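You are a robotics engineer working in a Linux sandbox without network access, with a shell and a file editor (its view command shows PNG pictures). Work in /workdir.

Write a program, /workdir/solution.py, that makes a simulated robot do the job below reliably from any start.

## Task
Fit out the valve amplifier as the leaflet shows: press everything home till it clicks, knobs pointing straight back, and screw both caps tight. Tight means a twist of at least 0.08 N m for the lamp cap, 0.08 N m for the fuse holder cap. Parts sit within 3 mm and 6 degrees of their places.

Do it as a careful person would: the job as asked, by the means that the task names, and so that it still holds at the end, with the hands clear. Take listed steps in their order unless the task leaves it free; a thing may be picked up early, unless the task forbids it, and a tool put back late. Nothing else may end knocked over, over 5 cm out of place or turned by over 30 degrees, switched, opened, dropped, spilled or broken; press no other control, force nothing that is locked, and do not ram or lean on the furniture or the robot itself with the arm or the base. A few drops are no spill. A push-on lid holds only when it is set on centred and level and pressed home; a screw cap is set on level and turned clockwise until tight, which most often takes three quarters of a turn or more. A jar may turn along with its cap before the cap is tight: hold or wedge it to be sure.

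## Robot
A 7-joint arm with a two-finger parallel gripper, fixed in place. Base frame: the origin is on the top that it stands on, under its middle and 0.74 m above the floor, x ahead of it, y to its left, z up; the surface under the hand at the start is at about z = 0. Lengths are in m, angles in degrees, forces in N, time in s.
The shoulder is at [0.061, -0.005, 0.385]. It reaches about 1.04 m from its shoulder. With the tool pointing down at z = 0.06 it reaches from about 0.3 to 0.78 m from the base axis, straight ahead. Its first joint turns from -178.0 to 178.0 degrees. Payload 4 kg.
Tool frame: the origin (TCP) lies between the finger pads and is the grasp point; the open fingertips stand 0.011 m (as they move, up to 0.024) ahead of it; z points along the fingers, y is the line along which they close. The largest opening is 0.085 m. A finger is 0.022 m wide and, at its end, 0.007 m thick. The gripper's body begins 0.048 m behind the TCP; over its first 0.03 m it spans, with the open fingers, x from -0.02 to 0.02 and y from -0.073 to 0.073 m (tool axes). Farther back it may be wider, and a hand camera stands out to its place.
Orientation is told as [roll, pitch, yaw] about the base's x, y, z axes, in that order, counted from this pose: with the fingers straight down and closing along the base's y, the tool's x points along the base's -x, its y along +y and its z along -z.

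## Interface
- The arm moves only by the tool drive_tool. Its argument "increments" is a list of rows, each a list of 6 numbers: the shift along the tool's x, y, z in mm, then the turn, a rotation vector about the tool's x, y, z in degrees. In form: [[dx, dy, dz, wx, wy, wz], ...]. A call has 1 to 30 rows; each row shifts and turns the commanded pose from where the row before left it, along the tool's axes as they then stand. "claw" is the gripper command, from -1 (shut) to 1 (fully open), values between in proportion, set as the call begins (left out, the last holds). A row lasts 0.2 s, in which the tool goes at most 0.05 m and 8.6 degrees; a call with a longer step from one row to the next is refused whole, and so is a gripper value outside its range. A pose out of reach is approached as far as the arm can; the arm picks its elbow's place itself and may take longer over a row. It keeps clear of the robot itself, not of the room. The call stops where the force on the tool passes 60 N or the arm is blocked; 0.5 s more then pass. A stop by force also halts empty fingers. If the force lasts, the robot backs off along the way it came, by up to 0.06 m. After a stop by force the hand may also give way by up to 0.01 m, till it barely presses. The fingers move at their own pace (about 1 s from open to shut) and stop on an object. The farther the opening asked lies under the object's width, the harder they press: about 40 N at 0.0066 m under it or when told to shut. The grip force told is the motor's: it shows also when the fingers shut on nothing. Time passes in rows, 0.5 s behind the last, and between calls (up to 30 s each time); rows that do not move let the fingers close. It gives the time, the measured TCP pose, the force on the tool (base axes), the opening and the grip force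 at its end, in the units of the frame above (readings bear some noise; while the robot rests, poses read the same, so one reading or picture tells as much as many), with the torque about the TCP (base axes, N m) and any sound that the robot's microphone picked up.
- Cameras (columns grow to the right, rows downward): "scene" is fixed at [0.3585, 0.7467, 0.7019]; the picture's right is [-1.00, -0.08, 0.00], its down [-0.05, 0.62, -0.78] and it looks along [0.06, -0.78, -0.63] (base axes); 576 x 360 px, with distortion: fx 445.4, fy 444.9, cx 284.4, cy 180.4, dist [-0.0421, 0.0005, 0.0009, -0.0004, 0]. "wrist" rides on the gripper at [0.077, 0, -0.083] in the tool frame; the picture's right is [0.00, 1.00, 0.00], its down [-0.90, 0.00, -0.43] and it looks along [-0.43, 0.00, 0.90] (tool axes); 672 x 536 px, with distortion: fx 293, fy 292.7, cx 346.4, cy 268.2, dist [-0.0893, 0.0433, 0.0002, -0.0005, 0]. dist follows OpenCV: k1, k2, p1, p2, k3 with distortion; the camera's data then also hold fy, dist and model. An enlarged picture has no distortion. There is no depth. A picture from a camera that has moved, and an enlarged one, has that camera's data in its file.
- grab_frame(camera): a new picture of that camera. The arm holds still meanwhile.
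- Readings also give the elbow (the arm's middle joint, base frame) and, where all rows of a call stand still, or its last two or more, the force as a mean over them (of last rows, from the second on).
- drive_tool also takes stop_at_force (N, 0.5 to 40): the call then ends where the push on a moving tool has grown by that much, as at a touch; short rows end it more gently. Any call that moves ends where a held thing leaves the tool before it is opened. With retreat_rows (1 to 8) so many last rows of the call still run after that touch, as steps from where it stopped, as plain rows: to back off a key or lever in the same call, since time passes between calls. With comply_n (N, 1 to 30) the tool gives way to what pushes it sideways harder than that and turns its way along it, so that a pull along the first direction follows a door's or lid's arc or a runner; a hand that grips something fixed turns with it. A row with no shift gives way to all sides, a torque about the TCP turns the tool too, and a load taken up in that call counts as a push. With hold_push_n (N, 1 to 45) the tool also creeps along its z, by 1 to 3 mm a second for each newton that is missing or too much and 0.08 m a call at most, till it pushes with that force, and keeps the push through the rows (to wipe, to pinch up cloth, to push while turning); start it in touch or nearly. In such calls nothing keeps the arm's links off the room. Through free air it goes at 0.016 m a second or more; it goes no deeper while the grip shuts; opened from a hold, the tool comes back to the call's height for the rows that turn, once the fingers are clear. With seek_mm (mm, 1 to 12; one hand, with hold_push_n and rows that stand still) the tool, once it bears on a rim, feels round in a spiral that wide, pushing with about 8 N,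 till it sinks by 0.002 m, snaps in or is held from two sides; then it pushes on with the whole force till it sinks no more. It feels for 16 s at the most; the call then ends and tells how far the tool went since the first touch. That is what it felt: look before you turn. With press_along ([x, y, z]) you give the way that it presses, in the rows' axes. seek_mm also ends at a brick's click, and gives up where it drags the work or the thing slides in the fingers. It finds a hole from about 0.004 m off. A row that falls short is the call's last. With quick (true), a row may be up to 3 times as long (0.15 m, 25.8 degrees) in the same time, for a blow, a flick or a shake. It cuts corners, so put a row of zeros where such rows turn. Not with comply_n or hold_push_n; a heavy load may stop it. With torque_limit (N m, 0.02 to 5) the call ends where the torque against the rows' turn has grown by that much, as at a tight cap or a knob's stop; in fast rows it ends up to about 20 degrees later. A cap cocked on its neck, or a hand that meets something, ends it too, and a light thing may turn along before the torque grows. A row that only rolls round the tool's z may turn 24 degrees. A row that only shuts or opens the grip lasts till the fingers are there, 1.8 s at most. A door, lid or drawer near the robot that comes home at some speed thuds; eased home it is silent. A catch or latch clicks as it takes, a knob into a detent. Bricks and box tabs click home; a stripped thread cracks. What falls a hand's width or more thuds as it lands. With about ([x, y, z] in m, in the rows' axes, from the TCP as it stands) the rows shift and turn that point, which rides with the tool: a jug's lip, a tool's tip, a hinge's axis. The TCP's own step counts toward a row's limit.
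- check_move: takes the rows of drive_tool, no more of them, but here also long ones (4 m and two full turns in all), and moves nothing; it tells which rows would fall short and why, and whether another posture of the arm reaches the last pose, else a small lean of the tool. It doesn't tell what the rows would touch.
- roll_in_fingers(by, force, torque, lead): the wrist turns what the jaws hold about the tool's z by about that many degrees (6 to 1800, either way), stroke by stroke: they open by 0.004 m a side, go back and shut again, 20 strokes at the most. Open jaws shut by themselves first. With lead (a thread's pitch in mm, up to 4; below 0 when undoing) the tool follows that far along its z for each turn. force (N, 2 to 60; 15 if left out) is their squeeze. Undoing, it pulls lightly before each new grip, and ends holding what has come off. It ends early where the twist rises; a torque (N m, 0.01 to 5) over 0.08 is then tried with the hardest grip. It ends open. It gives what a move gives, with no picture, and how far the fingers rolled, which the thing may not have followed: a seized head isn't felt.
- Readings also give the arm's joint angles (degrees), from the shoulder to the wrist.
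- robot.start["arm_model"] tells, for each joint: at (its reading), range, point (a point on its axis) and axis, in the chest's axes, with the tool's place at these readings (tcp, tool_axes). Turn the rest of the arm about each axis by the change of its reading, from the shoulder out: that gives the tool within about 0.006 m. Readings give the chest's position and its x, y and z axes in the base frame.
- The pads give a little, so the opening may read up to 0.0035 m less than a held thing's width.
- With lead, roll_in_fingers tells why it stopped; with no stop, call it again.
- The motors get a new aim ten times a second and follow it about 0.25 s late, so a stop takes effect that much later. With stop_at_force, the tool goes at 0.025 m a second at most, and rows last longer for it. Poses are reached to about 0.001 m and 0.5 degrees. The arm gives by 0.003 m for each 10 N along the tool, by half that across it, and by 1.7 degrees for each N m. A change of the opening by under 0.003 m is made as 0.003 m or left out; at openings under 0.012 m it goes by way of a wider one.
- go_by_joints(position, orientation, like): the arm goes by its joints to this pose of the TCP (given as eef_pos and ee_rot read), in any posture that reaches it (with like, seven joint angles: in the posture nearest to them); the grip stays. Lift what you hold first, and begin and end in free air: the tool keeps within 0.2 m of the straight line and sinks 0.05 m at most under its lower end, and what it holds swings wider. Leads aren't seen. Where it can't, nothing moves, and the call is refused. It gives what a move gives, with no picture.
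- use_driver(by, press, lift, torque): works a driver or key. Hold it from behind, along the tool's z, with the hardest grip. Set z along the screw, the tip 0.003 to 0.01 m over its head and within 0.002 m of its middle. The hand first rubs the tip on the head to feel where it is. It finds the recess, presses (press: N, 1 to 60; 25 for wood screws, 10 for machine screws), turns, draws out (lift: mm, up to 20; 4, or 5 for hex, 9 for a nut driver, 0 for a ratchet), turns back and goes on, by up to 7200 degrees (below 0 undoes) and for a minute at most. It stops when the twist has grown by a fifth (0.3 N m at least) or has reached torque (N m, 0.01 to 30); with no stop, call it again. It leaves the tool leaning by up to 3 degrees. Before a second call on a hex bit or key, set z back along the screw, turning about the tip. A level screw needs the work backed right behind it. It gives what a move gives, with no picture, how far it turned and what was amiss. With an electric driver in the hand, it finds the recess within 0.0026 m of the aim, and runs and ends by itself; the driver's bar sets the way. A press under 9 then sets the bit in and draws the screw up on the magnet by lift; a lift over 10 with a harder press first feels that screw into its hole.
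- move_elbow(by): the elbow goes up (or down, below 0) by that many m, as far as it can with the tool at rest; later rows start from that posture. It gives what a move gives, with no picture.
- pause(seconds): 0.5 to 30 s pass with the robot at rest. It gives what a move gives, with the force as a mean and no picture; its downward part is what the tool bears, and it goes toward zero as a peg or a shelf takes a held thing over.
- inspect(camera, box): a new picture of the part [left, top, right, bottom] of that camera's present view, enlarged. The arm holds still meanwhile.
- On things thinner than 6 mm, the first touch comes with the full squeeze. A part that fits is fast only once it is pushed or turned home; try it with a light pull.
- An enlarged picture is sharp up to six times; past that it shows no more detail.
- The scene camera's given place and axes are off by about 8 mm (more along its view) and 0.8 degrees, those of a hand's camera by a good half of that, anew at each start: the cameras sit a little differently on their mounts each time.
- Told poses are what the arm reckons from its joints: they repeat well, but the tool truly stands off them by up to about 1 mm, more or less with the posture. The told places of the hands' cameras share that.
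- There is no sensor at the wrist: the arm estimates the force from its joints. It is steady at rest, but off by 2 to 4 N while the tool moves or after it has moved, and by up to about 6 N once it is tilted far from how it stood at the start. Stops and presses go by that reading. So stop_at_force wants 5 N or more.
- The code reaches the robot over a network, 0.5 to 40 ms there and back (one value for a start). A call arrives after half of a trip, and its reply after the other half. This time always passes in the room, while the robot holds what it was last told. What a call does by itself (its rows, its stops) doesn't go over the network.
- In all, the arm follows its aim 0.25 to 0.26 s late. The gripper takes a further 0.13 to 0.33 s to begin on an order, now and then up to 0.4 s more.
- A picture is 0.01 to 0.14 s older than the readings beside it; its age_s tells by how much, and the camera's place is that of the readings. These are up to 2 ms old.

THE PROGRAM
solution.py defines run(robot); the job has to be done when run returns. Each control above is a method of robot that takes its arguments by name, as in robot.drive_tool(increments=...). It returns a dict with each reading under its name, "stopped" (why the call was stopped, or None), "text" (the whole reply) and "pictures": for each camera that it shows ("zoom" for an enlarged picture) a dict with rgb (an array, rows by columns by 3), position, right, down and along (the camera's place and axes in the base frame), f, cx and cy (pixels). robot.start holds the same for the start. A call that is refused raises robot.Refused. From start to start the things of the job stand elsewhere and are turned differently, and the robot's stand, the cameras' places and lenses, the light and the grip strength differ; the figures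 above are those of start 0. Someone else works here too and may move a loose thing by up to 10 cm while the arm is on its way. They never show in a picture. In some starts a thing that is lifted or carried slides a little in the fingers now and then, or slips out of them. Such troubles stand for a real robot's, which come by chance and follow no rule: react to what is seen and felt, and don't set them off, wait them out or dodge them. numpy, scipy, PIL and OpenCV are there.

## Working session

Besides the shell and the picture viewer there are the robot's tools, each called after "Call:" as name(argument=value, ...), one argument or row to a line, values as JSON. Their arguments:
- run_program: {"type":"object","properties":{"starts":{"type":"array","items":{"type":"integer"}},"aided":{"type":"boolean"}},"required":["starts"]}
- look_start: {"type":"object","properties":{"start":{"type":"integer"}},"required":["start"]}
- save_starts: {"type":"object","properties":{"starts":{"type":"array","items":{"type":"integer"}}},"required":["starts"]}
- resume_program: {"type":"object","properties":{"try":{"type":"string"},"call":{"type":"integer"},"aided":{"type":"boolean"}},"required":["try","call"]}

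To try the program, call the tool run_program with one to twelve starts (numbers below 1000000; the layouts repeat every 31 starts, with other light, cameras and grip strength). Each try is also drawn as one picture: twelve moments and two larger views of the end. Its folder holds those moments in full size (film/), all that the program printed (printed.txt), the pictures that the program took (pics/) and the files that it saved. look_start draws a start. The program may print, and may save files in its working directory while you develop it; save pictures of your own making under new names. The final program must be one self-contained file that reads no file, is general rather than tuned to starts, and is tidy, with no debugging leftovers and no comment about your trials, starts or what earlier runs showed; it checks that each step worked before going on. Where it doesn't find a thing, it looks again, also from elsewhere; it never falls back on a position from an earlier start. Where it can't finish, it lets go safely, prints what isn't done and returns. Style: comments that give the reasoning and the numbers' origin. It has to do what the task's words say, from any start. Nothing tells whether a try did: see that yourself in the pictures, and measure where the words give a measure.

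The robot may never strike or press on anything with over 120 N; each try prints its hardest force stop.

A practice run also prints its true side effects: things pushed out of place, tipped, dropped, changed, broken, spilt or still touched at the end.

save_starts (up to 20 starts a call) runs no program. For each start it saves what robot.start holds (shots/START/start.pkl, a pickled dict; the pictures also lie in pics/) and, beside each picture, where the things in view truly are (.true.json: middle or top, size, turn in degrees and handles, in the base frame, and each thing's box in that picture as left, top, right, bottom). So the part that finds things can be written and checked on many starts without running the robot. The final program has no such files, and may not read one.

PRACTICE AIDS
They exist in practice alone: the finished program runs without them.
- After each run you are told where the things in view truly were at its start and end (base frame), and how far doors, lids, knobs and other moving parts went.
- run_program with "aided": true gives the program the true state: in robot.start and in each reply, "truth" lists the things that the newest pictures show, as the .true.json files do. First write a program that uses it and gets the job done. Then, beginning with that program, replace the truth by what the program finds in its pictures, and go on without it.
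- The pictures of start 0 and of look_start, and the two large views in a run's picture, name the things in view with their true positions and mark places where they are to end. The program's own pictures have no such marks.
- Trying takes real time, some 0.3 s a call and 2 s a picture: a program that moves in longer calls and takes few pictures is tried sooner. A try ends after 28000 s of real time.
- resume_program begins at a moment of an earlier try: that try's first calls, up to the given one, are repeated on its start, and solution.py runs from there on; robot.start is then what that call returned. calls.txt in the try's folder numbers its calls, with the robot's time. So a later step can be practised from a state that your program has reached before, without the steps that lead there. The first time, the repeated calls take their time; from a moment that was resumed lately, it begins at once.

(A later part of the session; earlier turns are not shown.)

Call:
run_program(
  starts=[5,9,22,26],
  aided=true,
)

```text
start 5: the program ran to its end; ended at 126 s after 100 calls; force stops 0; side effects: none; picture: runs/016_start5/film.png
truly, at the start (base frame, m): amplifier chassis middle [0.284, 0.126, 0.057], turned 89.0 degrees; preamp valve middle [0.247, 0.527, 0.011], turned 167.0 degrees; valve shield middle [0.36, -0.162, 0.022], turned 101.0 degrees; preamp valve middle [0.238, 0.422, 0.041], turned -90.0 degrees; valve shield middle [0.343, -0.21, 0.039], turned -92.0 degrees; preamp valve middle [0.238, 0.362, 0.041], turned -90.0 degrees; valve shield middle [0.341, -0.275, 0.039], turned -92.0 degrees; power valve middle [0.3, 0.482, 0.05], turned -90.0 degrees; power valve middle [0.3, 0.422, 0.05], turned -90.0 degrees; rectifier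 valve middle [0.3, 0.362, 0.055], turned -90.0 degrees; amplifier knob middle [0.296, -0.141, 0.017], turned -72.0 degrees; amplifier knob middle [0.293, -0.202, 0.017], turned -127.0 degrees; amplifier knob middle [0.291, -0.264, 0.017], turned -42.0 degrees; amplifier knob middle [0.252, -0.151, 0.017], turned -102.0 degrees; amplifier knob middle [0.25, -0.213, 0.017], turned -62.0 degrees; amplifier knob middle [0.248, -0.275, 0.017], turned -147.0 degrees
truly, at the end (base frame, m): amplifier chassis middle [0.284, 0.126, 0.057], turned 89.0 degrees; preamp valve middle [0.247, 0.527, 0.011], turned 167.0 degrees; valve shield middle [0.36, -0.162, 0.022], turned 101.0 degrees; preamp valve middle [0.238, 0.422, 0.041], turned -90.0 degrees; valve shield middle [0.343, -0.21, 0.039], turned -92.0 degrees; preamp valve middle [0.238, 0.362, 0.041], turned -90.0 degrees; valve shield middle [0.341, -0.275, 0.039], turned -92.0 degrees; power valve middle [0.3, 0.482, 0.05], turned -90.0 degrees; power valve middle [0.3, 0.422, 0.05], turned -90.0 degrees; rectifier valve middle [0.3, 0.362, 0.055], turned -90.0 degrees; amplifier knob middle [0.296, -0.141, 0.017], turned -72.0 degrees; amplifier knob middle [0.293, -0.202, 0.017], turned -127.0 degrees; amplifier knob middle [0.291, -0.264, 0.017], turned -42.0 degrees; amplifier knob middle [0.252, -0.151, 0.017], turned -102.0 degrees; amplifier knob middle [0.25, -0.213, 0.017], turned -62.0 degrees; amplifier knob middle [0.248, -0.275, 0.017], turned -147.0 degrees
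rack 0.68 0.8 4; tray 0.78 0.59 4;

start 9: the program ran to its end; ended at 138 s after 112 calls; force stops 0; side effects: none; picture: runs/016_start9/film.png
truly, at the start (base frame, m): amplifier chassis middle [0.284, 0.147, 0.057], turned -93.0 degrees; preamp valve middle [0.193, 0.516, 0.011], turned -87.0 degrees; valve shield middle [0.348, -0.1, 0.039], turned -90.0 degrees; preamp valve middle [0.244, 0.474, 0.041], turned -92.0 degrees; valve shield middle [0.348, -0.165, 0.039], turned -90.0 degrees; preamp valve middle [0.242, 0.414, 0.041], turned -92.0 degrees; valve shield middle [0.372, -0.233, 0.022], turned 163.0 degrees; power valve middle [0.308, 0.532, 0.05], turned -92.0 degrees; power valve middle [0.306, 0.472, 0.05], turned -92.0 degrees; rectifier valve middle [0.358, 0.405, 0.015], turned -16.0 degrees; amplifier knob middle [0.298, -0.097, 0.017], turned -70.0 degrees; amplifier knob middle [0.298, -0.159, 0.017], turned -125.0 degrees; amplifier knob middle [0.298, -0.221, 0.017], turned -40.0 degrees; amplifier knob middle [0.255, -0.109, 0.017], turned -100.0 degrees; amplifier knob middle [0.255, -0.171, 0.017], turned -60.0 degrees; amplifier knob middle [0.255, -0.233, 0.017], turned -145.0 degrees
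truly, at the end (base frame, m): amplifier chassis middle [0.284, 0.147, 0.057], turned -93.0 degrees; preamp valve middle [0.193, 0.516, 0.011], turned -87.0 degrees; preamp valve middle [0.244, 0.474, 0.041], turned -92.0 degrees; preamp valve middle [0.242, 0.414, 0.041], turned -92.0 degrees; power valve middle [0.308, 0.532, 0.05], turned -92.0 degrees; power valve middle [0.306, 0.472, 0.05], turned -92.0 degrees; rectifier valve middle [0.358, 0.405, 0.015], turned -16.0 degrees; amplifier knob middle [0.255, -0.109, 0.017], turned -100.0 degrees; lamp cap middle [0.21, -0.095, 0.023], turned -90.0 degrees; fuse holder cap middle [0.21, -0.143, 0.019], turned -90.0 degrees; patch plug middle [0.198, 0.616, 0.011], turned -90.0 degrees; valve stand middle [0.276, 0.473, 0.01], turned -92.0 degrees; patch plug middle [0.198, 0.656, 0.011], turned -90.0 degrees; patch lead middle [0.297, 0.637, 0.007]; patch plug middle [0.198, 0.688, 0.011], turned -90.0 degrees; patch lead tray middle [0.263, 0.708, 0.005], turned -90.0 degrees
rack 0.68 0.8 4; tray 0.78 0.63 4;

start 22: the program ran to its end; ended at 134 s after 106 calls; force stops 0; side effects: none; picture: runs/016_start22/film.png
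truly, at the start (base frame, m): amplifier chassis middle [0.283, 0.174, 0.057], turned -91.0 degrees; preamp valve middle [0.191, 0.543, 0.011], turned 105.0 degrees; valve shield middle [0.361, -0.109, 0.022], turned 171.0 degrees; preamp valve middle [0.238, 0.472, 0.041], turned -90.0 degrees; valve shield middle [0.348, -0.165, 0.039], turned -90.0 degrees; preamp valve middle [0.238, 0.412, 0.041], turned -90.0 degrees; valve shield middle [0.517, -0.195, 0.014], turned -172.0 degrees; power valve middle [0.3, 0.532, 0.05], turned -90.0 degrees; power valve middle [0.3, 0.472, 0.05], turned -90.0 degrees; rectifier valve middle [0.3, 0.412, 0.055], turned -90.0 degrees; amplifier knob middle [0.298, -0.097, 0.017], turned -70.0 degrees; amplifier knob middle [0.298, -0.159, 0.017], turned -125.0 degrees; amplifier knob middle [0.298, -0.221, 0.017], turned -40.0 degrees; amplifier knob middle [0.255, -0.109, 0.017], turned -100.0 degrees; amplifier knob middle [0.255, -0.171, 0.017], turned -60.0 degrees; amplifier knob middle [0.255, -0.233, 0.017], turned -145.0 degrees
truly, at the end (base frame, m): amplifier chassis middle [0.283, 0.174, 0.057], turned -91.0 degrees; preamp valve middle [0.191, 0.543, 0.011], turned 105.0 degrees; valve shield middle [0.361, -0.109, 0.022], turned 171.0 degrees; preamp valve middle [0.238, 0.472, 0.041], turned -90.0 degrees; valve shield middle [0.348, -0.165, 0.039], turned -90.0 degrees; preamp valve middle [0.238, 0.412, 0.041], turned -90.0 degrees; valve shield middle [0.517, -0.195, 0.014], turned -172.0 degrees; power valve middle [0.3, 0.532, 0.05], turned -90.0 degrees; power valve middle [0.3, 0.472, 0.05], turned -90.0 degrees; rectifier valve middle [0.3, 0.412, 0.055], turned -90.0 degrees; amplifier knob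 middle [0.298, -0.097, 0.017], turned -70.0 degrees; amplifier knob middle [0.298, -0.159, 0.017], turned -125.0 degrees; amplifier knob middle [0.298, -0.221, 0.017], turned -40.0 degrees; amplifier knob middle [0.255, -0.109, 0.017], turned -100.0 degrees; amplifier knob middle [0.255, -0.171, 0.017], turned -60.0 degrees; amplifier knob middle [0.255, -0.233, 0.017], turned -145.0 degrees
rack 0.66 0.56 4; tray 0.78 0.6 4;

start 26: the program ran to its end; ended at 155 s after 140 calls; force stops 0; side effects: none; picture: runs/016_start26/film.png
truly, at the start (base frame, m): amplifier chassis middle [0.28, 0.21, 0.057], turned -90.0 degrees; preamp valve middle [0.168, 0.618, 0.01], turned 172.0 degrees; valve shield middle [0.348, -0.05, 0.039], turned -90.0 degrees; preamp valve middle [0.238, 0.522, 0.041], turned -90.0 degrees; valve shield middle [0.368, -0.107, 0.022], turned 86.0 degrees; preamp valve middle [0.196, 0.429, 0.01], turned -160.0 degrees; valve shield middle [0.341, -0.174, 0.022], turned -125.0 degrees; power valve middle [0.306, 0.632, 0.016], turned 31.0 degrees; power valve middle [0.3, 0.522, 0.05], turned -90.0 degrees; rectifier valve middle [0.35, 0.45, 0.015], turned -169.0 degrees; amplifier knob middle [0.298, -0.047, 0.017], turned -70.0 degrees; amplifier knob middle [0.298, -0.109, 0.017], turned -125.0 degrees; amplifier knob middle [0.298, -0.171, 0.017], turned -40.0 degrees; amplifier knob middle [0.255, -0.059, 0.017], turned -100.0 degrees; amplifier knob middle [0.255, -0.121, 0.017], turned -60.0 degrees; amplifier knob middle [0.255, -0.183, 0.017], turned -145.0 degrees
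truly, at the end (base frame, m): amplifier chassis middle [0.28, 0.21, 0.057], turned -90.0 degrees; preamp valve middle [0.168, 0.618, 0.01], turned 172.0 degrees; preamp valve middle [0.238, 0.522, 0.041], turned -90.0 degrees; preamp valve middle [0.196, 0.429, 0.01], turned -160.0 degrees; power valve middle [0.306, 0.632, 0.016], turned 31.0 degrees; power valve middle [0.3, 0.522, 0.05], turned -90.0 degrees; rectifier valve middle [0.35, 0.45, 0.015], turned -169.0 degrees; amplifier knob middle [0.255, -0.059, 0.017], turned -100.0 degrees; lamp cap middle [0.21, -0.045, 0.023], turned -90.0 degrees; fuse holder cap middle [0.21, -0.093, 0.019], turned -90.0 degrees; patch lead middle [0.298, 0.687, 0.007]; valve stand middle [0.27, 0.522, 0.01], turned -90.0 degrees; power plug middle [0.417, 0.666, 0.009], turned -90.0 degrees; patch plug middle [0.198, 0.666, 0.011], turned -90.0 degrees; power plug middle [0.417, 0.706, 0.009], turned -90.0 degrees; patch plug middle [0.198, 0.706, 0.011], turned -90.0 degrees
rack 0.79 0.82 4; tray 0.79 0.59 4;
```

```bash
cd /workdir; ls; wc -l src/* dev/*.py; cat build.sh
```

```text
build.sh
dev
pics
runs
shots
solution.py
src
start0
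view
   143 src/10_geometry.py
   188 src/20_robot.py
   133 src/30_things.py
    48 src/35_parts.py
   183 src/40_vision.py
   101 src/50_arm.py
    37 src/55_bench.py
    99 src/60_motion.py
    54 src/70_survey.py
    29 dev/ba.py
    49 dev/ba2.py
    87 dev/base0.py
    14 dev/data.py
    17 dev/e1.py
    20 dev/e2.py
    40 dev/e3.py
    48 dev/e4.py
    26 dev/e5.py
    57 dev/exp.py
    45 dev/prof.py
    16 dev/sheet.py
   986 dev/sol.py
    13 dev/t.py
    31 dev/tools.py
    36 dev/views29.py
  2500 total
#!/bin/bash
cd /workdir; cat src/*.py > dev/sol.py; cat src/*.py "$@" > solution.py
```

```bash
cd /workdir; cat src/00* src/10_geometry.py src/20_robot.py 2>/dev/null
```

```text
import contextlib
import functools
import itertools
from dataclasses import dataclass, field

import cv2
import numpy as np
from scipy.spatial.transform import Rotation

MM = 1e-3
X, Y, UP = np.eye(3)
POINTING_DOWN = np.diag([-1.0, 1.0, -1.0])  # the tool's axes at roll = pitch = yaw = 0


class Trouble(Exception):
    """A step did not work out; the caller may look again and retry."""


# --------------------------------------------------------------------------------------
# Geometry. Lengths are in m and angles in degrees, save in tables marked as mm.
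# --------------------------------------------------------------------------------------

def norm(v):
    return np.linalg.norm(v, axis=-1)


def unit(v):
    v = np.asarray(v, float)
    return v / np.maximum(norm(v), 1e-12)[..., None]


def dot(a, b):
    return np.einsum("...i,...i->...", a, b)


def apply(rot, v):
    return np.einsum("...ij,...j->...i", rot, v)


def turn(rotvec):
    """Rotation matrices for rotation vectors, in any array shape."""
    rotvec = np.array(rotvec, float)
    flat = Rotation.from_rotvec(rotvec.reshape(-1, 3), degrees=True).as_matrix()
    return flat.reshape(rotvec.shape + (3,))


def about(axis, angle):
    """Rotation matrices about one unit axis, for an array of angles."""
    angle = np.radians(angle)[..., None, None]
    cross = np.cross(np.eye(3), axis)
    return np.eye(3) + np.sin(angle) * cross + (1 - np.cos(angle)) * (cross @ cross)


def rotvec_of(rot):
    return Rotation.from_matrix(rot).as_rotvec(degrees=True)


def heading(angle):
    a = np.radians(angle)
    return np.stack([np.cos(a), np.sin(a), 0 * a], -1)


def bearing(v):
    v = np.asarray(v)
    return np.degrees(np.arctan2(v[..., 1], v[..., 0]))


def wrap(angle):
    return (angle + 180) % 360 - 180


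def angle_between(a, b):
    return np.degrees(np.arccos(np.clip(dot(unit(a), unit(b)), -1, 1)))


def frame_along(axis):
    """Axes whose z is `axis`; x and y stay as near the base's as a plain tilt leaves them."""
    side = np.cross(UP, axis)
    side = np.where(norm(side)[..., None] < 1e-9, X, side)
    return turn(unit(side) * angle_between(UP, axis)[..., None])


def grid(*axes):
    """All combinations of the given values, one flat array for each argument."""
    return [a.ravel() for a in np.meshgrid(*[np.asarray(a, float) for a in axes], indexing="ij")]


class Pose:
    """A place and its axes, or an array of them."""

    def __init__(self, pos=(0, 0, 0), rot=np.eye(3)):
        pos, rot = np.asarray(pos, float), np.asarray(rot, float)
        shape = np.broadcast_shapes(pos.shape[:-1], rot.shape[:-2])
        self.pos = np.broadcast_to(pos, shape + (3,))
        self.rot = np.broadcast_to(rot, shape + (3, 3))

    def __matmul__(self, other):
        return Pose(self.pos + apply(self.rot, other.pos), self.rot @ other.rot)

    def __getitem__(self, index):
        return Pose(self.pos[index], self.rot[index])

    def __len__(self):
        return len(self.pos)

    @property
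    def axis(self):
        return self.rot[..., 2]

    @property
    def yaw(self):
        return bearing(self.rot[..., 0])

    def inverse(self):
        back = np.swapaxes(self.rot, -1, -2)
        return Pose(-apply(back, self.pos), back)

    def shifted(self, by):
        return Pose(self.pos + by, self.rot)

    def turned(self, rot, pivot):
        return Pose(pivot + apply(rot, self.pos - pivot), rot @ self.rot)

    def place(self, points):
        """Points given in these axes, in the outer ones (for an array of poses: pose by point)."""
        points = np.asarray(points, float)
        pos = self.pos if points.ndim == 1 else self.pos[..., None, :]
        return points @ np.swapaxes(self.rot, -1, -2) + pos

    def local(self, points):
        return (points - self.pos) @ self.rot

    def toward(self, other, share):
        """Poses at these shares of the straight way to another pose."""
        share = np.asarray(share, float)[..., None]
        return Pose(self.pos + share * (other.pos - self.pos),
                    self.rot @ turn(share * rotvec_of(self.rot.T @ other.rot)))


def level_pose(x, y, z, yaw):
    return Pose(np.stack(np.broadcast_arrays(x, y, z), -1), about(UP, yaw))


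# --------------------------------------------------------------------------------------
# The arm's links and the hand's shape
# --------------------------------------------------------------------------------------

# Link lengths and sideways offsets follow from the joint axes in robot.start["arm_model"].
SHOULDER = np.array([0.060, 0.0, 0.385])
UPPER_ARM, FOREARM, WRIST_TO_TCP = 0.4208, 0.3143, 0.3098
SHOULDER_ASIDE, ELBOW_ASIDE = -0.0118, 0.0128
# The joints' ranges, less some room for corrections. The elbow (joint 4, 145 degrees) keeps
# the wrist 0.245 m from the shoulder, so places near the base need a leaning tool.
JOINT_LIMIT = np.array([165, 118, 165, 142, 160, 110, 165])


def tool_pose(q):
    """The tool's pose at these joint angles."""
    q = np.moveaxis(np.asarray(q, float), -1, 0)
    shoulder = about(UP, q[0]) @ about(Y, q[1])
    upper = shoulder @ about(UP, -q[2])
    fore = upper @ about(Y, q[3])
    rot = fore @ about(UP, -q[4]) @ about(Y, q[5]) @ about(UP, 180 - q[6])
    return Pose(SHOULDER + SHOULDER_ASIDE * shoulder[..., 1] + upper @ [0, ELBOW_ASIDE, UPPER_ARM]
                + FOREARM * fore[..., 2] + WRIST_TO_TCP * rot[..., 2], rot)


def all_postures(tool, swivels):
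    """Joint angles for tool poses: (pose, choice, joint), with joint 3 at each of `swivels` and
    the wrist bent either way; and how awkward each is (infinite where it is out of range)."""
    wrist = (tool.pos - WRIST_TO_TCP * tool.axis - SHOULDER)[..., None, :]
    s3, c3 = np.sin(np.radians(swivels)), np.cos(np.radians(swivels))
    # The wrist's distance from the shoulder is a * cos(q4) + b * sin(q4) + a constant.
    a, b = 2 * UPPER_ARM * FOREARM, -2 * SHOULDER_ASIDE * FOREARM * s3
    rest = (dot(wrist, wrist) - UPPER_ARM ** 2 - FOREARM ** 2 - SHOULDER_ASIDE ** 2
            - ELBOW_ASIDE ** 2 - 2 * SHOULDER_ASIDE * ELBOW_ASIDE * c3)
    q4 = np.arctan2(b, a) + np.arccos(np.clip(rest / np.hypot(a, b), -1, 1))
    ahead = FOREARM * np.sin(q4) * c3 + ELBOW_ASIDE * s3
    aside = SHOULDER_ASIDE + ELBOW_ASIDE * c3 - FOREARM * np.sin(q4) * s3
    out = np.sqrt(np.maximum(dot(wrist[..., :2], wrist[..., :2]) - aside ** 2, 0))
    q1 = bearing(wrist) - np.degrees(np.arctan2(aside, out))
    q2 = np.degrees(np.arctan2(out, wrist[..., 2])
                    - np.arctan2(ahead, UPPER_ARM + FOREARM * np.cos(q4)))
    q3, q4 = swivels + 0 * q4, np.degrees(q4)
    fore = about(UP, q1) @ about(Y, q2) @ about(UP, -q3) @ about(Y, q4)
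    m = np.swapaxes(fore, -1, -2) @ tool.rot[..., None, :, :]
    q5, q6 = -bearing(m[..., 2]), angle_between(m[..., 2], UP)
    q7 = 180 - np.degrees(np.arctan2(m[..., 2, 1], -m[..., 2, 0]))
    q = wrap(np.concatenate([np.stack([q1, q2, q3, q4, q5, q6, q7], -1),
                             np.stack([q1, q2, q3, q4, q5 + 180, -q6, q7 + 180], -1)], -2))
    # A straight wrist is harmless while joint 6 can still pitch the tool (joint 5 near 0).
    nimble = np.hypot(np.sin(np.radians(q[..., 5])), 0.4 * np.cos(np.radians(q[..., 4])))
    room = JOINT_LIMIT - np.abs(q)
    cost = ((q[..., 2] / 40) ** 2 + (q[..., 4] / 110) ** 2 + 4 * np.maximum(0, 0.4 - nimble)
            + (np.maximum(0, 1 - room[..., 3:] / [6, 25, 25, 25]) ** 2).sum(-1))
    fine = (room > 0).all(-1) & (q[..., 3] > 15) & (nimble > 0.2) & (np.tile(out, 2) > 0.05)
    return q, np.where(fine, cost, np.inf)


def posture(tool, near=None):
    """The handiest joint angles for tool poses, and their cost; `near` favours like angles."""
    q, cost = all_postures(tool, np.array([0, 5, -5, 11, -11, 19, -19, 29, -29, 41, -41, 55, -55.]))
    if near is not None:
        cost = cost + norm(q - near) / 60
    best = cost.argmin(-1)[..., None]
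    return (np.take_along_axis(q, best[..., None], -2)[..., 0, :],
            np.take_along_axis(cost, best, -1)[..., 0])


def tip_reach(width):
    """How far the fingertips stand ahead of the TCP: they swing on links 57.5 mm long, which
    gives the 11 mm (open) to 24 mm (nearly shut) that the robot's description names."""
    return np.sqrt(0.0575 ** 2 - (width / 2 - 0.0057) ** 2) - 0.033


def hand_blocks(width):
    """The hand as convex blocks: (corners in the tool's frame, spacing of test points).
    Sizes in mm, from the robot's description and from pictures of the hand."""
    gap, tip = width / 2 / MM, tip_reach(width) / MM
    swing = np.arcsin(37 / 57.5) - np.arcsin((gap - 5.7) / 57.5)
    knuckle_y, knuckle_z = 30.6 + 31.8 * np.cos(swing - 0.13), -83.5 + 31.8 * np.sin(swing - 0.13)
    finger = [  # two cross-sections each: (half width in x, least y, greatest y, z); spacing
        ((11, gap, gap + 7, tip), (11, gap, gap + 7.5, tip - 11), 3.7),
        ((11, gap, gap + 12, tip - 11), (11, gap, gap + 15, tip - 34), 6),
        ((14, gap, gap + 17, tip - 34), (14, gap + 2, gap + 31, tip - 46), 8),
        ((20, gap + 1, gap + 14, tip - 41), (20, 6, 22, -78), 11),
        ((14, gap + 18, gap + 31, tip - 48), (14, knuckle_y - 7, knuckle_y + 9, knuckle_z - 6), 11)]
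    blocks = []
    for (near, far, spacing), side in itertools.product(finger, (1, -1)):
        blocks.append(([(x * half, side * y, z) for half, low, high, z in (near, far)
                        for y in (low, high) for x in (-1, 1)], spacing))
    for (xs, ys, zs), spacing in [
            (((-20, 20), (-42, 42), (-62, -90)), 13),     # palm
            (((-36, 36), (-38, 38), (-80, -140)), 16),    # the gripper's round base
            (((-54, -36), (-16, 16), (-84, -120)), 12),   # plug opposite the camera
            (((36, 66), (-8, 8), (-88, -118)), 14),       # camera's bracket
            (((62, 99), (-15, 15), (-76, -113)), 12),     # camera
            (((36, 76), (-47, 47), (-140, -182)), 20)]:   # housing on the wrist
        blocks.append(([(x, y, z) for z in zs for y in ys for x in xs], spacing))
    return [(np.array(corners, float) * MM, spacing * MM) for corners, spacing in blocks]


def clustered(balls, size=20):
    """Balls (x, y, z, radius) in compact groups of equal size, by halving again and again."""
    if len(balls) <= size:
        return np.resize(balls, (1, size, 4))
    balls = balls[balls[:, np.ptp(balls[:, :3], axis=0).argmax()].argsort()]
    half = size * -(-len(balls) // (2 * size))
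    return np.concatenate([clustered(balls[:half], size), clustered(balls[half:], size)])


@functools.lru_cache(64)
def hand_balls(width):
    """Groups of balls that cover the hand and the wrist, for tests of clearance.
    Coarser blocks get larger balls, so that nothing slips through between them."""
    balls = []
    for corners, spacing in hand_blocks(width):
        cube = corners.reshape(2, 2, 2, 3)
        counts = [int(np.ceil(norm(np.diff(cube, axis=k)).max() / spacing)) + 1 for k in range(3)]
        shares = np.stack(grid(*[np.linspace(0, 1, n) for n in counts]), -1)
        shares = shares[((shares == 0) | (shares == 1)).any(1)]
        weights = [np.stack([1 - s, s], -1) for s in shares.T]
        points = np.einsum("na,nb,nc,abcd->nd", *weights, cube)
        balls.append(np.c_[points, np.full(len(points), max(0, spacing - 4 * MM) / 4)])
    wrist = [(0, 0, -z, 0.048) for z in np.arange(0.16, 0.28, 0.025)] + [(0, 0, -WRIST_TO_TCP, 0.075)]
    return np.concatenate([clustered(np.vstack(balls)), clustered(np.array(wrist))])


# --------------------------------------------------------------------------------------
# Pictures
# --------------------------------------------------------------------------------------

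# The wrist camera as it is told, in the tool's frame (columns: right, down, along).
CAMERA_MOUNT = Pose([0.077, 0, -0.083], about(Y, -25.47) @ about(UP, 90))


def sample(image, px):
    """Bilinear samples of an image at pixel places of any array shape; 0 outside it."""
    flat = px.reshape(-1, 2).astype(np.float32)
    padded = np.zeros((-(-max(len(flat), 1) // 1024) * 1024, 2), np.float32)
    padded[:len(flat)] = flat
    values = cv2.remap(image, padded.reshape(-1, 1024, 2), None, cv2.INTER_LINEAR)
    return values.reshape(len(padded), -1)[:len(flat)].reshape(px.shape[:-1] + image.shape[2:])


class Picture:
    """A picture from the wrist camera. `mount_error` takes the told pose to the true one."""

    def __init__(self, data, mount_error, width):
        self.rgb = np.asarray(data["rgb"])
        axes = np.stack([data["right"], data["down"], data["along"]], -1)
        self.told = Pose(data["position"], Rotation.from_matrix(axes).as_matrix())
        self.tool = self.told @ CAMERA_MOUNT.inverse()
        self.pose = self.told @ mount_error
        self.focal = np.array([data["f"], data.get("fy", data["f"])])
        self.centre = np.array([data["cx"], data["cy"]]) - 0.5  # told from the pixels' corners
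        self.dist = np.array(data.get("dist", np.zeros(5)), float)
        self.size = np.array(self.rgb.shape[1::-1])
        self.open = np.full(self.rgb.shape[:2], 1, np.float32)  # 0 where the hand is in the way
        for corners, _ in hand_blocks(width)[:12]:
            self.hide(self.tool.place(corners), 4 * MM)
        # The square root evens out edges in shade and in glare.
        self.tone = cv2.GaussianBlur(np.sqrt(self.rgb.astype(np.float32)), (0, 0), 0.7)
        dx, dy = (cv2.Sobel(self.tone, -1, *order, scale=1 / 8) for order in ((1, 0), (0, 1)))
        self.tensor = np.dstack([dot(dx, dx), dot(dx, dy), dot(dy, dy)])
        self.grain = max(float(np.median(np.sqrt(self.tensor[..., 0] + self.tensor[..., 2]))), 0.03)

    def project(self, points, pose=None):
        local = (pose or self.pose).local(points)
        xy = np.clip(local[..., :2] / np.maximum(local[..., 2:], 1e-3), -3, 3)
        if self.dist.any():
            k1, k2, p1, p2 = self.dist[:4]
            r2 = np.minimum(dot(xy, xy), 3)[..., None]
            xy = xy * (1 + k1 * r2 + k2 * r2 ** 2 + 2 * (xy @ [p2, p1])[..., None]) + r2 * [p2, p1]
        return xy * self.focal + self.centre

    def pixel_size(self, point):
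        return self.pose.local(point)[..., 2] / self.focal[0]

    def hide(self, points, margin):
        """Leaves out of later measurements what a convex body with these corners covers."""
        points = (points[:, None] + margin * np.vstack([np.eye(3), -np.eye(3)])).reshape(-1, 3)
        px = self.project(points[self.pose.local(points)[:, 2] > 5 * MM])
        if len(px) > 2:
            cv2.fillConvexPoly(self.open, cv2.convexHull(px.round().astype(np.int32)), 0)

    def shows(self, px):
        inside = ((px > 3) & (px < self.size - 4)).all(-1)
        return inside & (sample(self.open, px) > 0.99)
```

```bash
cd /workdir; cat src/30_things.py src/35_parts.py
```

```text
# --------------------------------------------------------------------------------------
# Solids, for tests of clearance and of sight
# --------------------------------------------------------------------------------------

def outside(gaps):
    """Signed distance from the gaps to a solid's faces along its own axes."""
    return norm(np.maximum(gaps, 0)) + np.minimum(gaps.max(-1), 0)


class Box:
    def __init__(self, frame, low, high):
        """`low` and `high` are opposite corners in the frame's axes, in mm."""
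        low, high = np.array(low) * MM, np.array(high) * MM
        self.pose, self.half = frame @ Pose((low + high) / 2), (high - low) / 2

    def distance(self, points):
        return outside(np.abs(self.pose.local(points)) - self.half)


class Rod:
    def __init__(self, frame, x, y, radius, low, high):
        """A cylinder along the frame's z, in mm."""
        self.pose = frame @ Pose(np.array([x, y, (low + high) / 2]) * MM)
        self.half = np.array([radius, (high - low) / 2]) * MM

    def distance(self, points):
        local = self.pose.local(points)
        return outside(np.stack([norm(local[..., :2]), np.abs(local[..., 2])], -1) - self.half)


def distance_to(solids, points):
    return functools.reduce(np.minimum, (solid.distance(points) for solid in solids),
                            np.full(points.shape[:-1], np.inf))


def clearance(solids, poses, groups, enough=15 * MM):
    """The least gap between the solids and groups of balls that ride with each of the poses.
    Gaps above `enough` are not worked out."""
    middles = groups[..., :3].mean(1)
    spans = (norm(groups[..., :3] - middles[:, None]) + groups[..., 3]).max(1)
    middles = poses.place(middles)
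    gaps = np.full(len(poses), enough)
    for solid in solids:
        pose, group = np.nonzero(solid.distance(middles) - spans < gaps[:, None])
        if len(pose):
            near = solid.distance(poses[pose].place(groups[group, :, :3])) - groups[group, :, 3]
            np.minimum.at(gaps, pose, near.min(1))
    return gaps


def in_sight(solids, points, eye):
    """Whether no solid stands between the points and the eye. Low things hide only what is close."""
    steps = np.array([2.5, 4, 6, 9, 13, 18, 24, 31, 40, 50, 62, 76]) * MM
    way = points[:, None] + unit(eye - points)[:, None] * steps[:, None]
    middle = way.reshape(-1, 3).mean(0)
    span = norm(way - middle).max()
    return distance_to([s for s in solids if s.distance(middle) < span], way).min(1) > -0.3 * MM


# --------------------------------------------------------------------------------------
# The things of the job. All sizes are in mm, measured in pictures from several sides.
# --------------------------------------------------------------------------------------

def ring(x, y, z, radius, spacing):
    """Points and tangents of a level circle, given in mm."""
    out = heading(np.linspace(0, 360, max(12, int(2 * np.pi * radius / spacing)), endpoint=False))
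    return (np.array([x, y, z]) + radius * out) * MM, np.cross(UP, out)


def rectangle(x, y, z, length, width, spacing):
    """Points and tangents of a level rectangle about (x, y), given in mm."""
    points, tangents = [], []
    for along, across, run, off in ((X, Y, length, width), (Y, X, width, length)):
        steps = np.linspace(2 - run / 2, run / 2 - 2, max(2, int(run / spacing)))[:, None]
        for side in (-1, 1):
            points.append(np.array([x, y, z]) + steps * along + side * off / 2 * across)
            tangents.append(np.tile(along, (len(steps), 1)))
    return np.vstack(points) * MM, np.vstack(tangents)


def joined(edges):
    return tuple(np.vstack(column) for column in zip(*edges))


@dataclass(eq=False)
class Fixture:
    """Something that stands on the bench and holds parts. Its frame lies on the bench top."""
    name: str
    top: float    # height of its main face
    size: tuple   # length and width
    edges: tuple  # points and tangents of the edges that pictures show
    boxes: list = field(default_factory=list)  # (low corner, high corner)
    rods: list = field(default_factory=list)   # (x, y, radius, bottom, top)

    def solids(self, pose):
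        x, y = np.array(self.size) / 2
        boxes = [((-x, -y, 0), (x, y, self.top))] + self.boxes
        return [Box(pose, *box) for box in boxes] + [Rod(pose, *rod) for rod in self.rods]


# The chassis: x runs from the GAIN end to the FUSE end, y to the back (the transformers' side).
SHAFTS = [(-155 + 44 * i, -68) for i in range(6)]
PREAMP_SOCKETS = [(-150, -2), (-95, -2), (-40, -2)]
BIG_SOCKETS = [(25, -2), (87, -2), (150, -2)]
LAMP_HOLDER, FUSE_HOLDER = (115, -68), (162, -68)
CHASSIS = Fixture(
    "chassis", 52, (380, 200),
    joined([rectangle(0, 0, 52, 372, 192, 5)]
           + [ring(*at, *zr, 3) for at in PREAMP_SOCKETS for zr in ((52, 16.4), (70, 11.8))]
           + [ring(*at, *zr, 3) for at in BIG_SOCKETS for zr in ((52, 20), (64.4, 16), (62.8, 10.4))]
           + [ring(*at, 63.6, 3, 2) for at in SHAFTS]
           + [ring(*LAMP_HOLDER, *zr, 3) for zr in ((58, 11), (66, 8), (64.8, 5.2))]
           + [ring(*FUSE_HOLDER, *zr, 3) for zr in ((52, 10.5), (68, 10.5), (76, 7))]
           + [ring(-60, 68, 101.6, 16.4, 3)]
           + [ring(x, y, 52.5, 3, 2) for x in (-180, 180) for y in (-90, 90)]),
    boxes=[((-18, 47, 52), (48, 94, 108)), ((85, 44, 52), (165, 96, 114))],
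    rods=([(*at, 12.3, 52, 70) for at in PREAMP_SOCKETS] + [(*at, 16, 52, 64.5) for at in BIG_SOCKETS]
          + [(*at, 3, 52, 65) for at in SHAFTS] + [(-60, 68, 16.5, 52, 102)]
          + [(*LAMP_HOLDER, 11, 52, 58), (*LAMP_HOLDER, 8, 52, 66),
             (*FUSE_HOLDER, 10.5, 52, 68), (*FUSE_HOLDER, 7, 52, 76)]))

# The felt tray, with a drilled block for the fuse and the bulb at its front.
FUSE_HOLE, BULB_HOLE = (30, -72), (70, -72)
TRAY = Fixture("tray", 8, (196, 186),
               joined([rectangle(0, 0, 8, 191, 181, 4), rectangle(50, -72, 18, 76, 28, 3)]),
               boxes=[((12, -86, 8), (88, -58, 18))])

# The wooden rack for the valves, with the small holes at its front.
SMALL_HOLES = [(x, -32) for x in (-60, 0, 60)]
LARGE_HOLES = [(x, 30) for x in (-60, 0, 60)]
RACK = Fixture("rack", 20, (176, 124), rectangle(0, 0, 20, 176, 124, 3))


@dataclass(eq=False)
class Kind:
    """A kind of part. All are turned shapes; a part's frame has its origin at the foot (the end
    that goes in) and z toward the top. A knob's x is its pointer."""
    name: str
    profile: list  # (radius, height) from the foot to the top

    def __post_init__(self):
        self.radii, self.heights = np.array(self.profile, float).T
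        self.length, self.radius = self.heights[-1], self.radii.max()
        levels = np.unique(np.r_[self.heights, np.arange(0, self.length, 7)])
        points = np.vstack([ring(0, 0, z, self.radius_at(z), 7)[0] for z in levels])
        self.balls = clustered(np.c_[points, np.zeros(len(points))])

    def radius_at(self, height):
        return np.interp(height, self.heights, self.radii)

    def solids(self, pose):
        return [Rod(pose, 0, 0, max(r0, r1), z0, z1)
                for (r0, z0), (r1, z1) in zip(self.profile, self.profile[1:]) if z1 > z0]


KNOB = Kind("knob", [(12.2, 0), (12.2, 3), (10.2, 3), (10.2, 17), (9.4, 18)])
FUSE = Kind("fuse", [(3.15, 0), (3.15, 32)])
BULB = Kind("bulb", [(4.7, 0), (4.7, 13.6), (5.3, 17), (5.3, 22), (2.5, 26)])
FUSE_CAP = Kind("fuse cap", [(10.4, 0), (10.4, 20.4)])
LAMP_CAP = Kind("lamp cap", [(11.3, 0), (11.3, 22), (10.2, 24), (4, 30)])
PREAMP = Kind("preamp valve", [(6.8, 0), (6.8, 7), (10.4, 7), (10.4, 47), (4, 55)])
SHIELD = Kind("shield", [(14.3, 0), (14.3, 62)])
POWER = Kind("power valve", [(10, 0), (10, 11), (16, 11), (16, 70), (6, 81)])
RECTIFIER = Kind("rectifier", [(10, 0), (10, 11), (16, 11), (16, 80), (6, 91)])


@dataclass(eq=False)
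class Part:
    kind: Kind
    pose: Pose
    fitted: bool = False

    @property
    def middle(self):
        return self.pose.place([0, 0, self.kind.length / 2 * MM])

    @property
    def top(self):
        return self.pose.place([0, 0, self.kind.length * MM])
```

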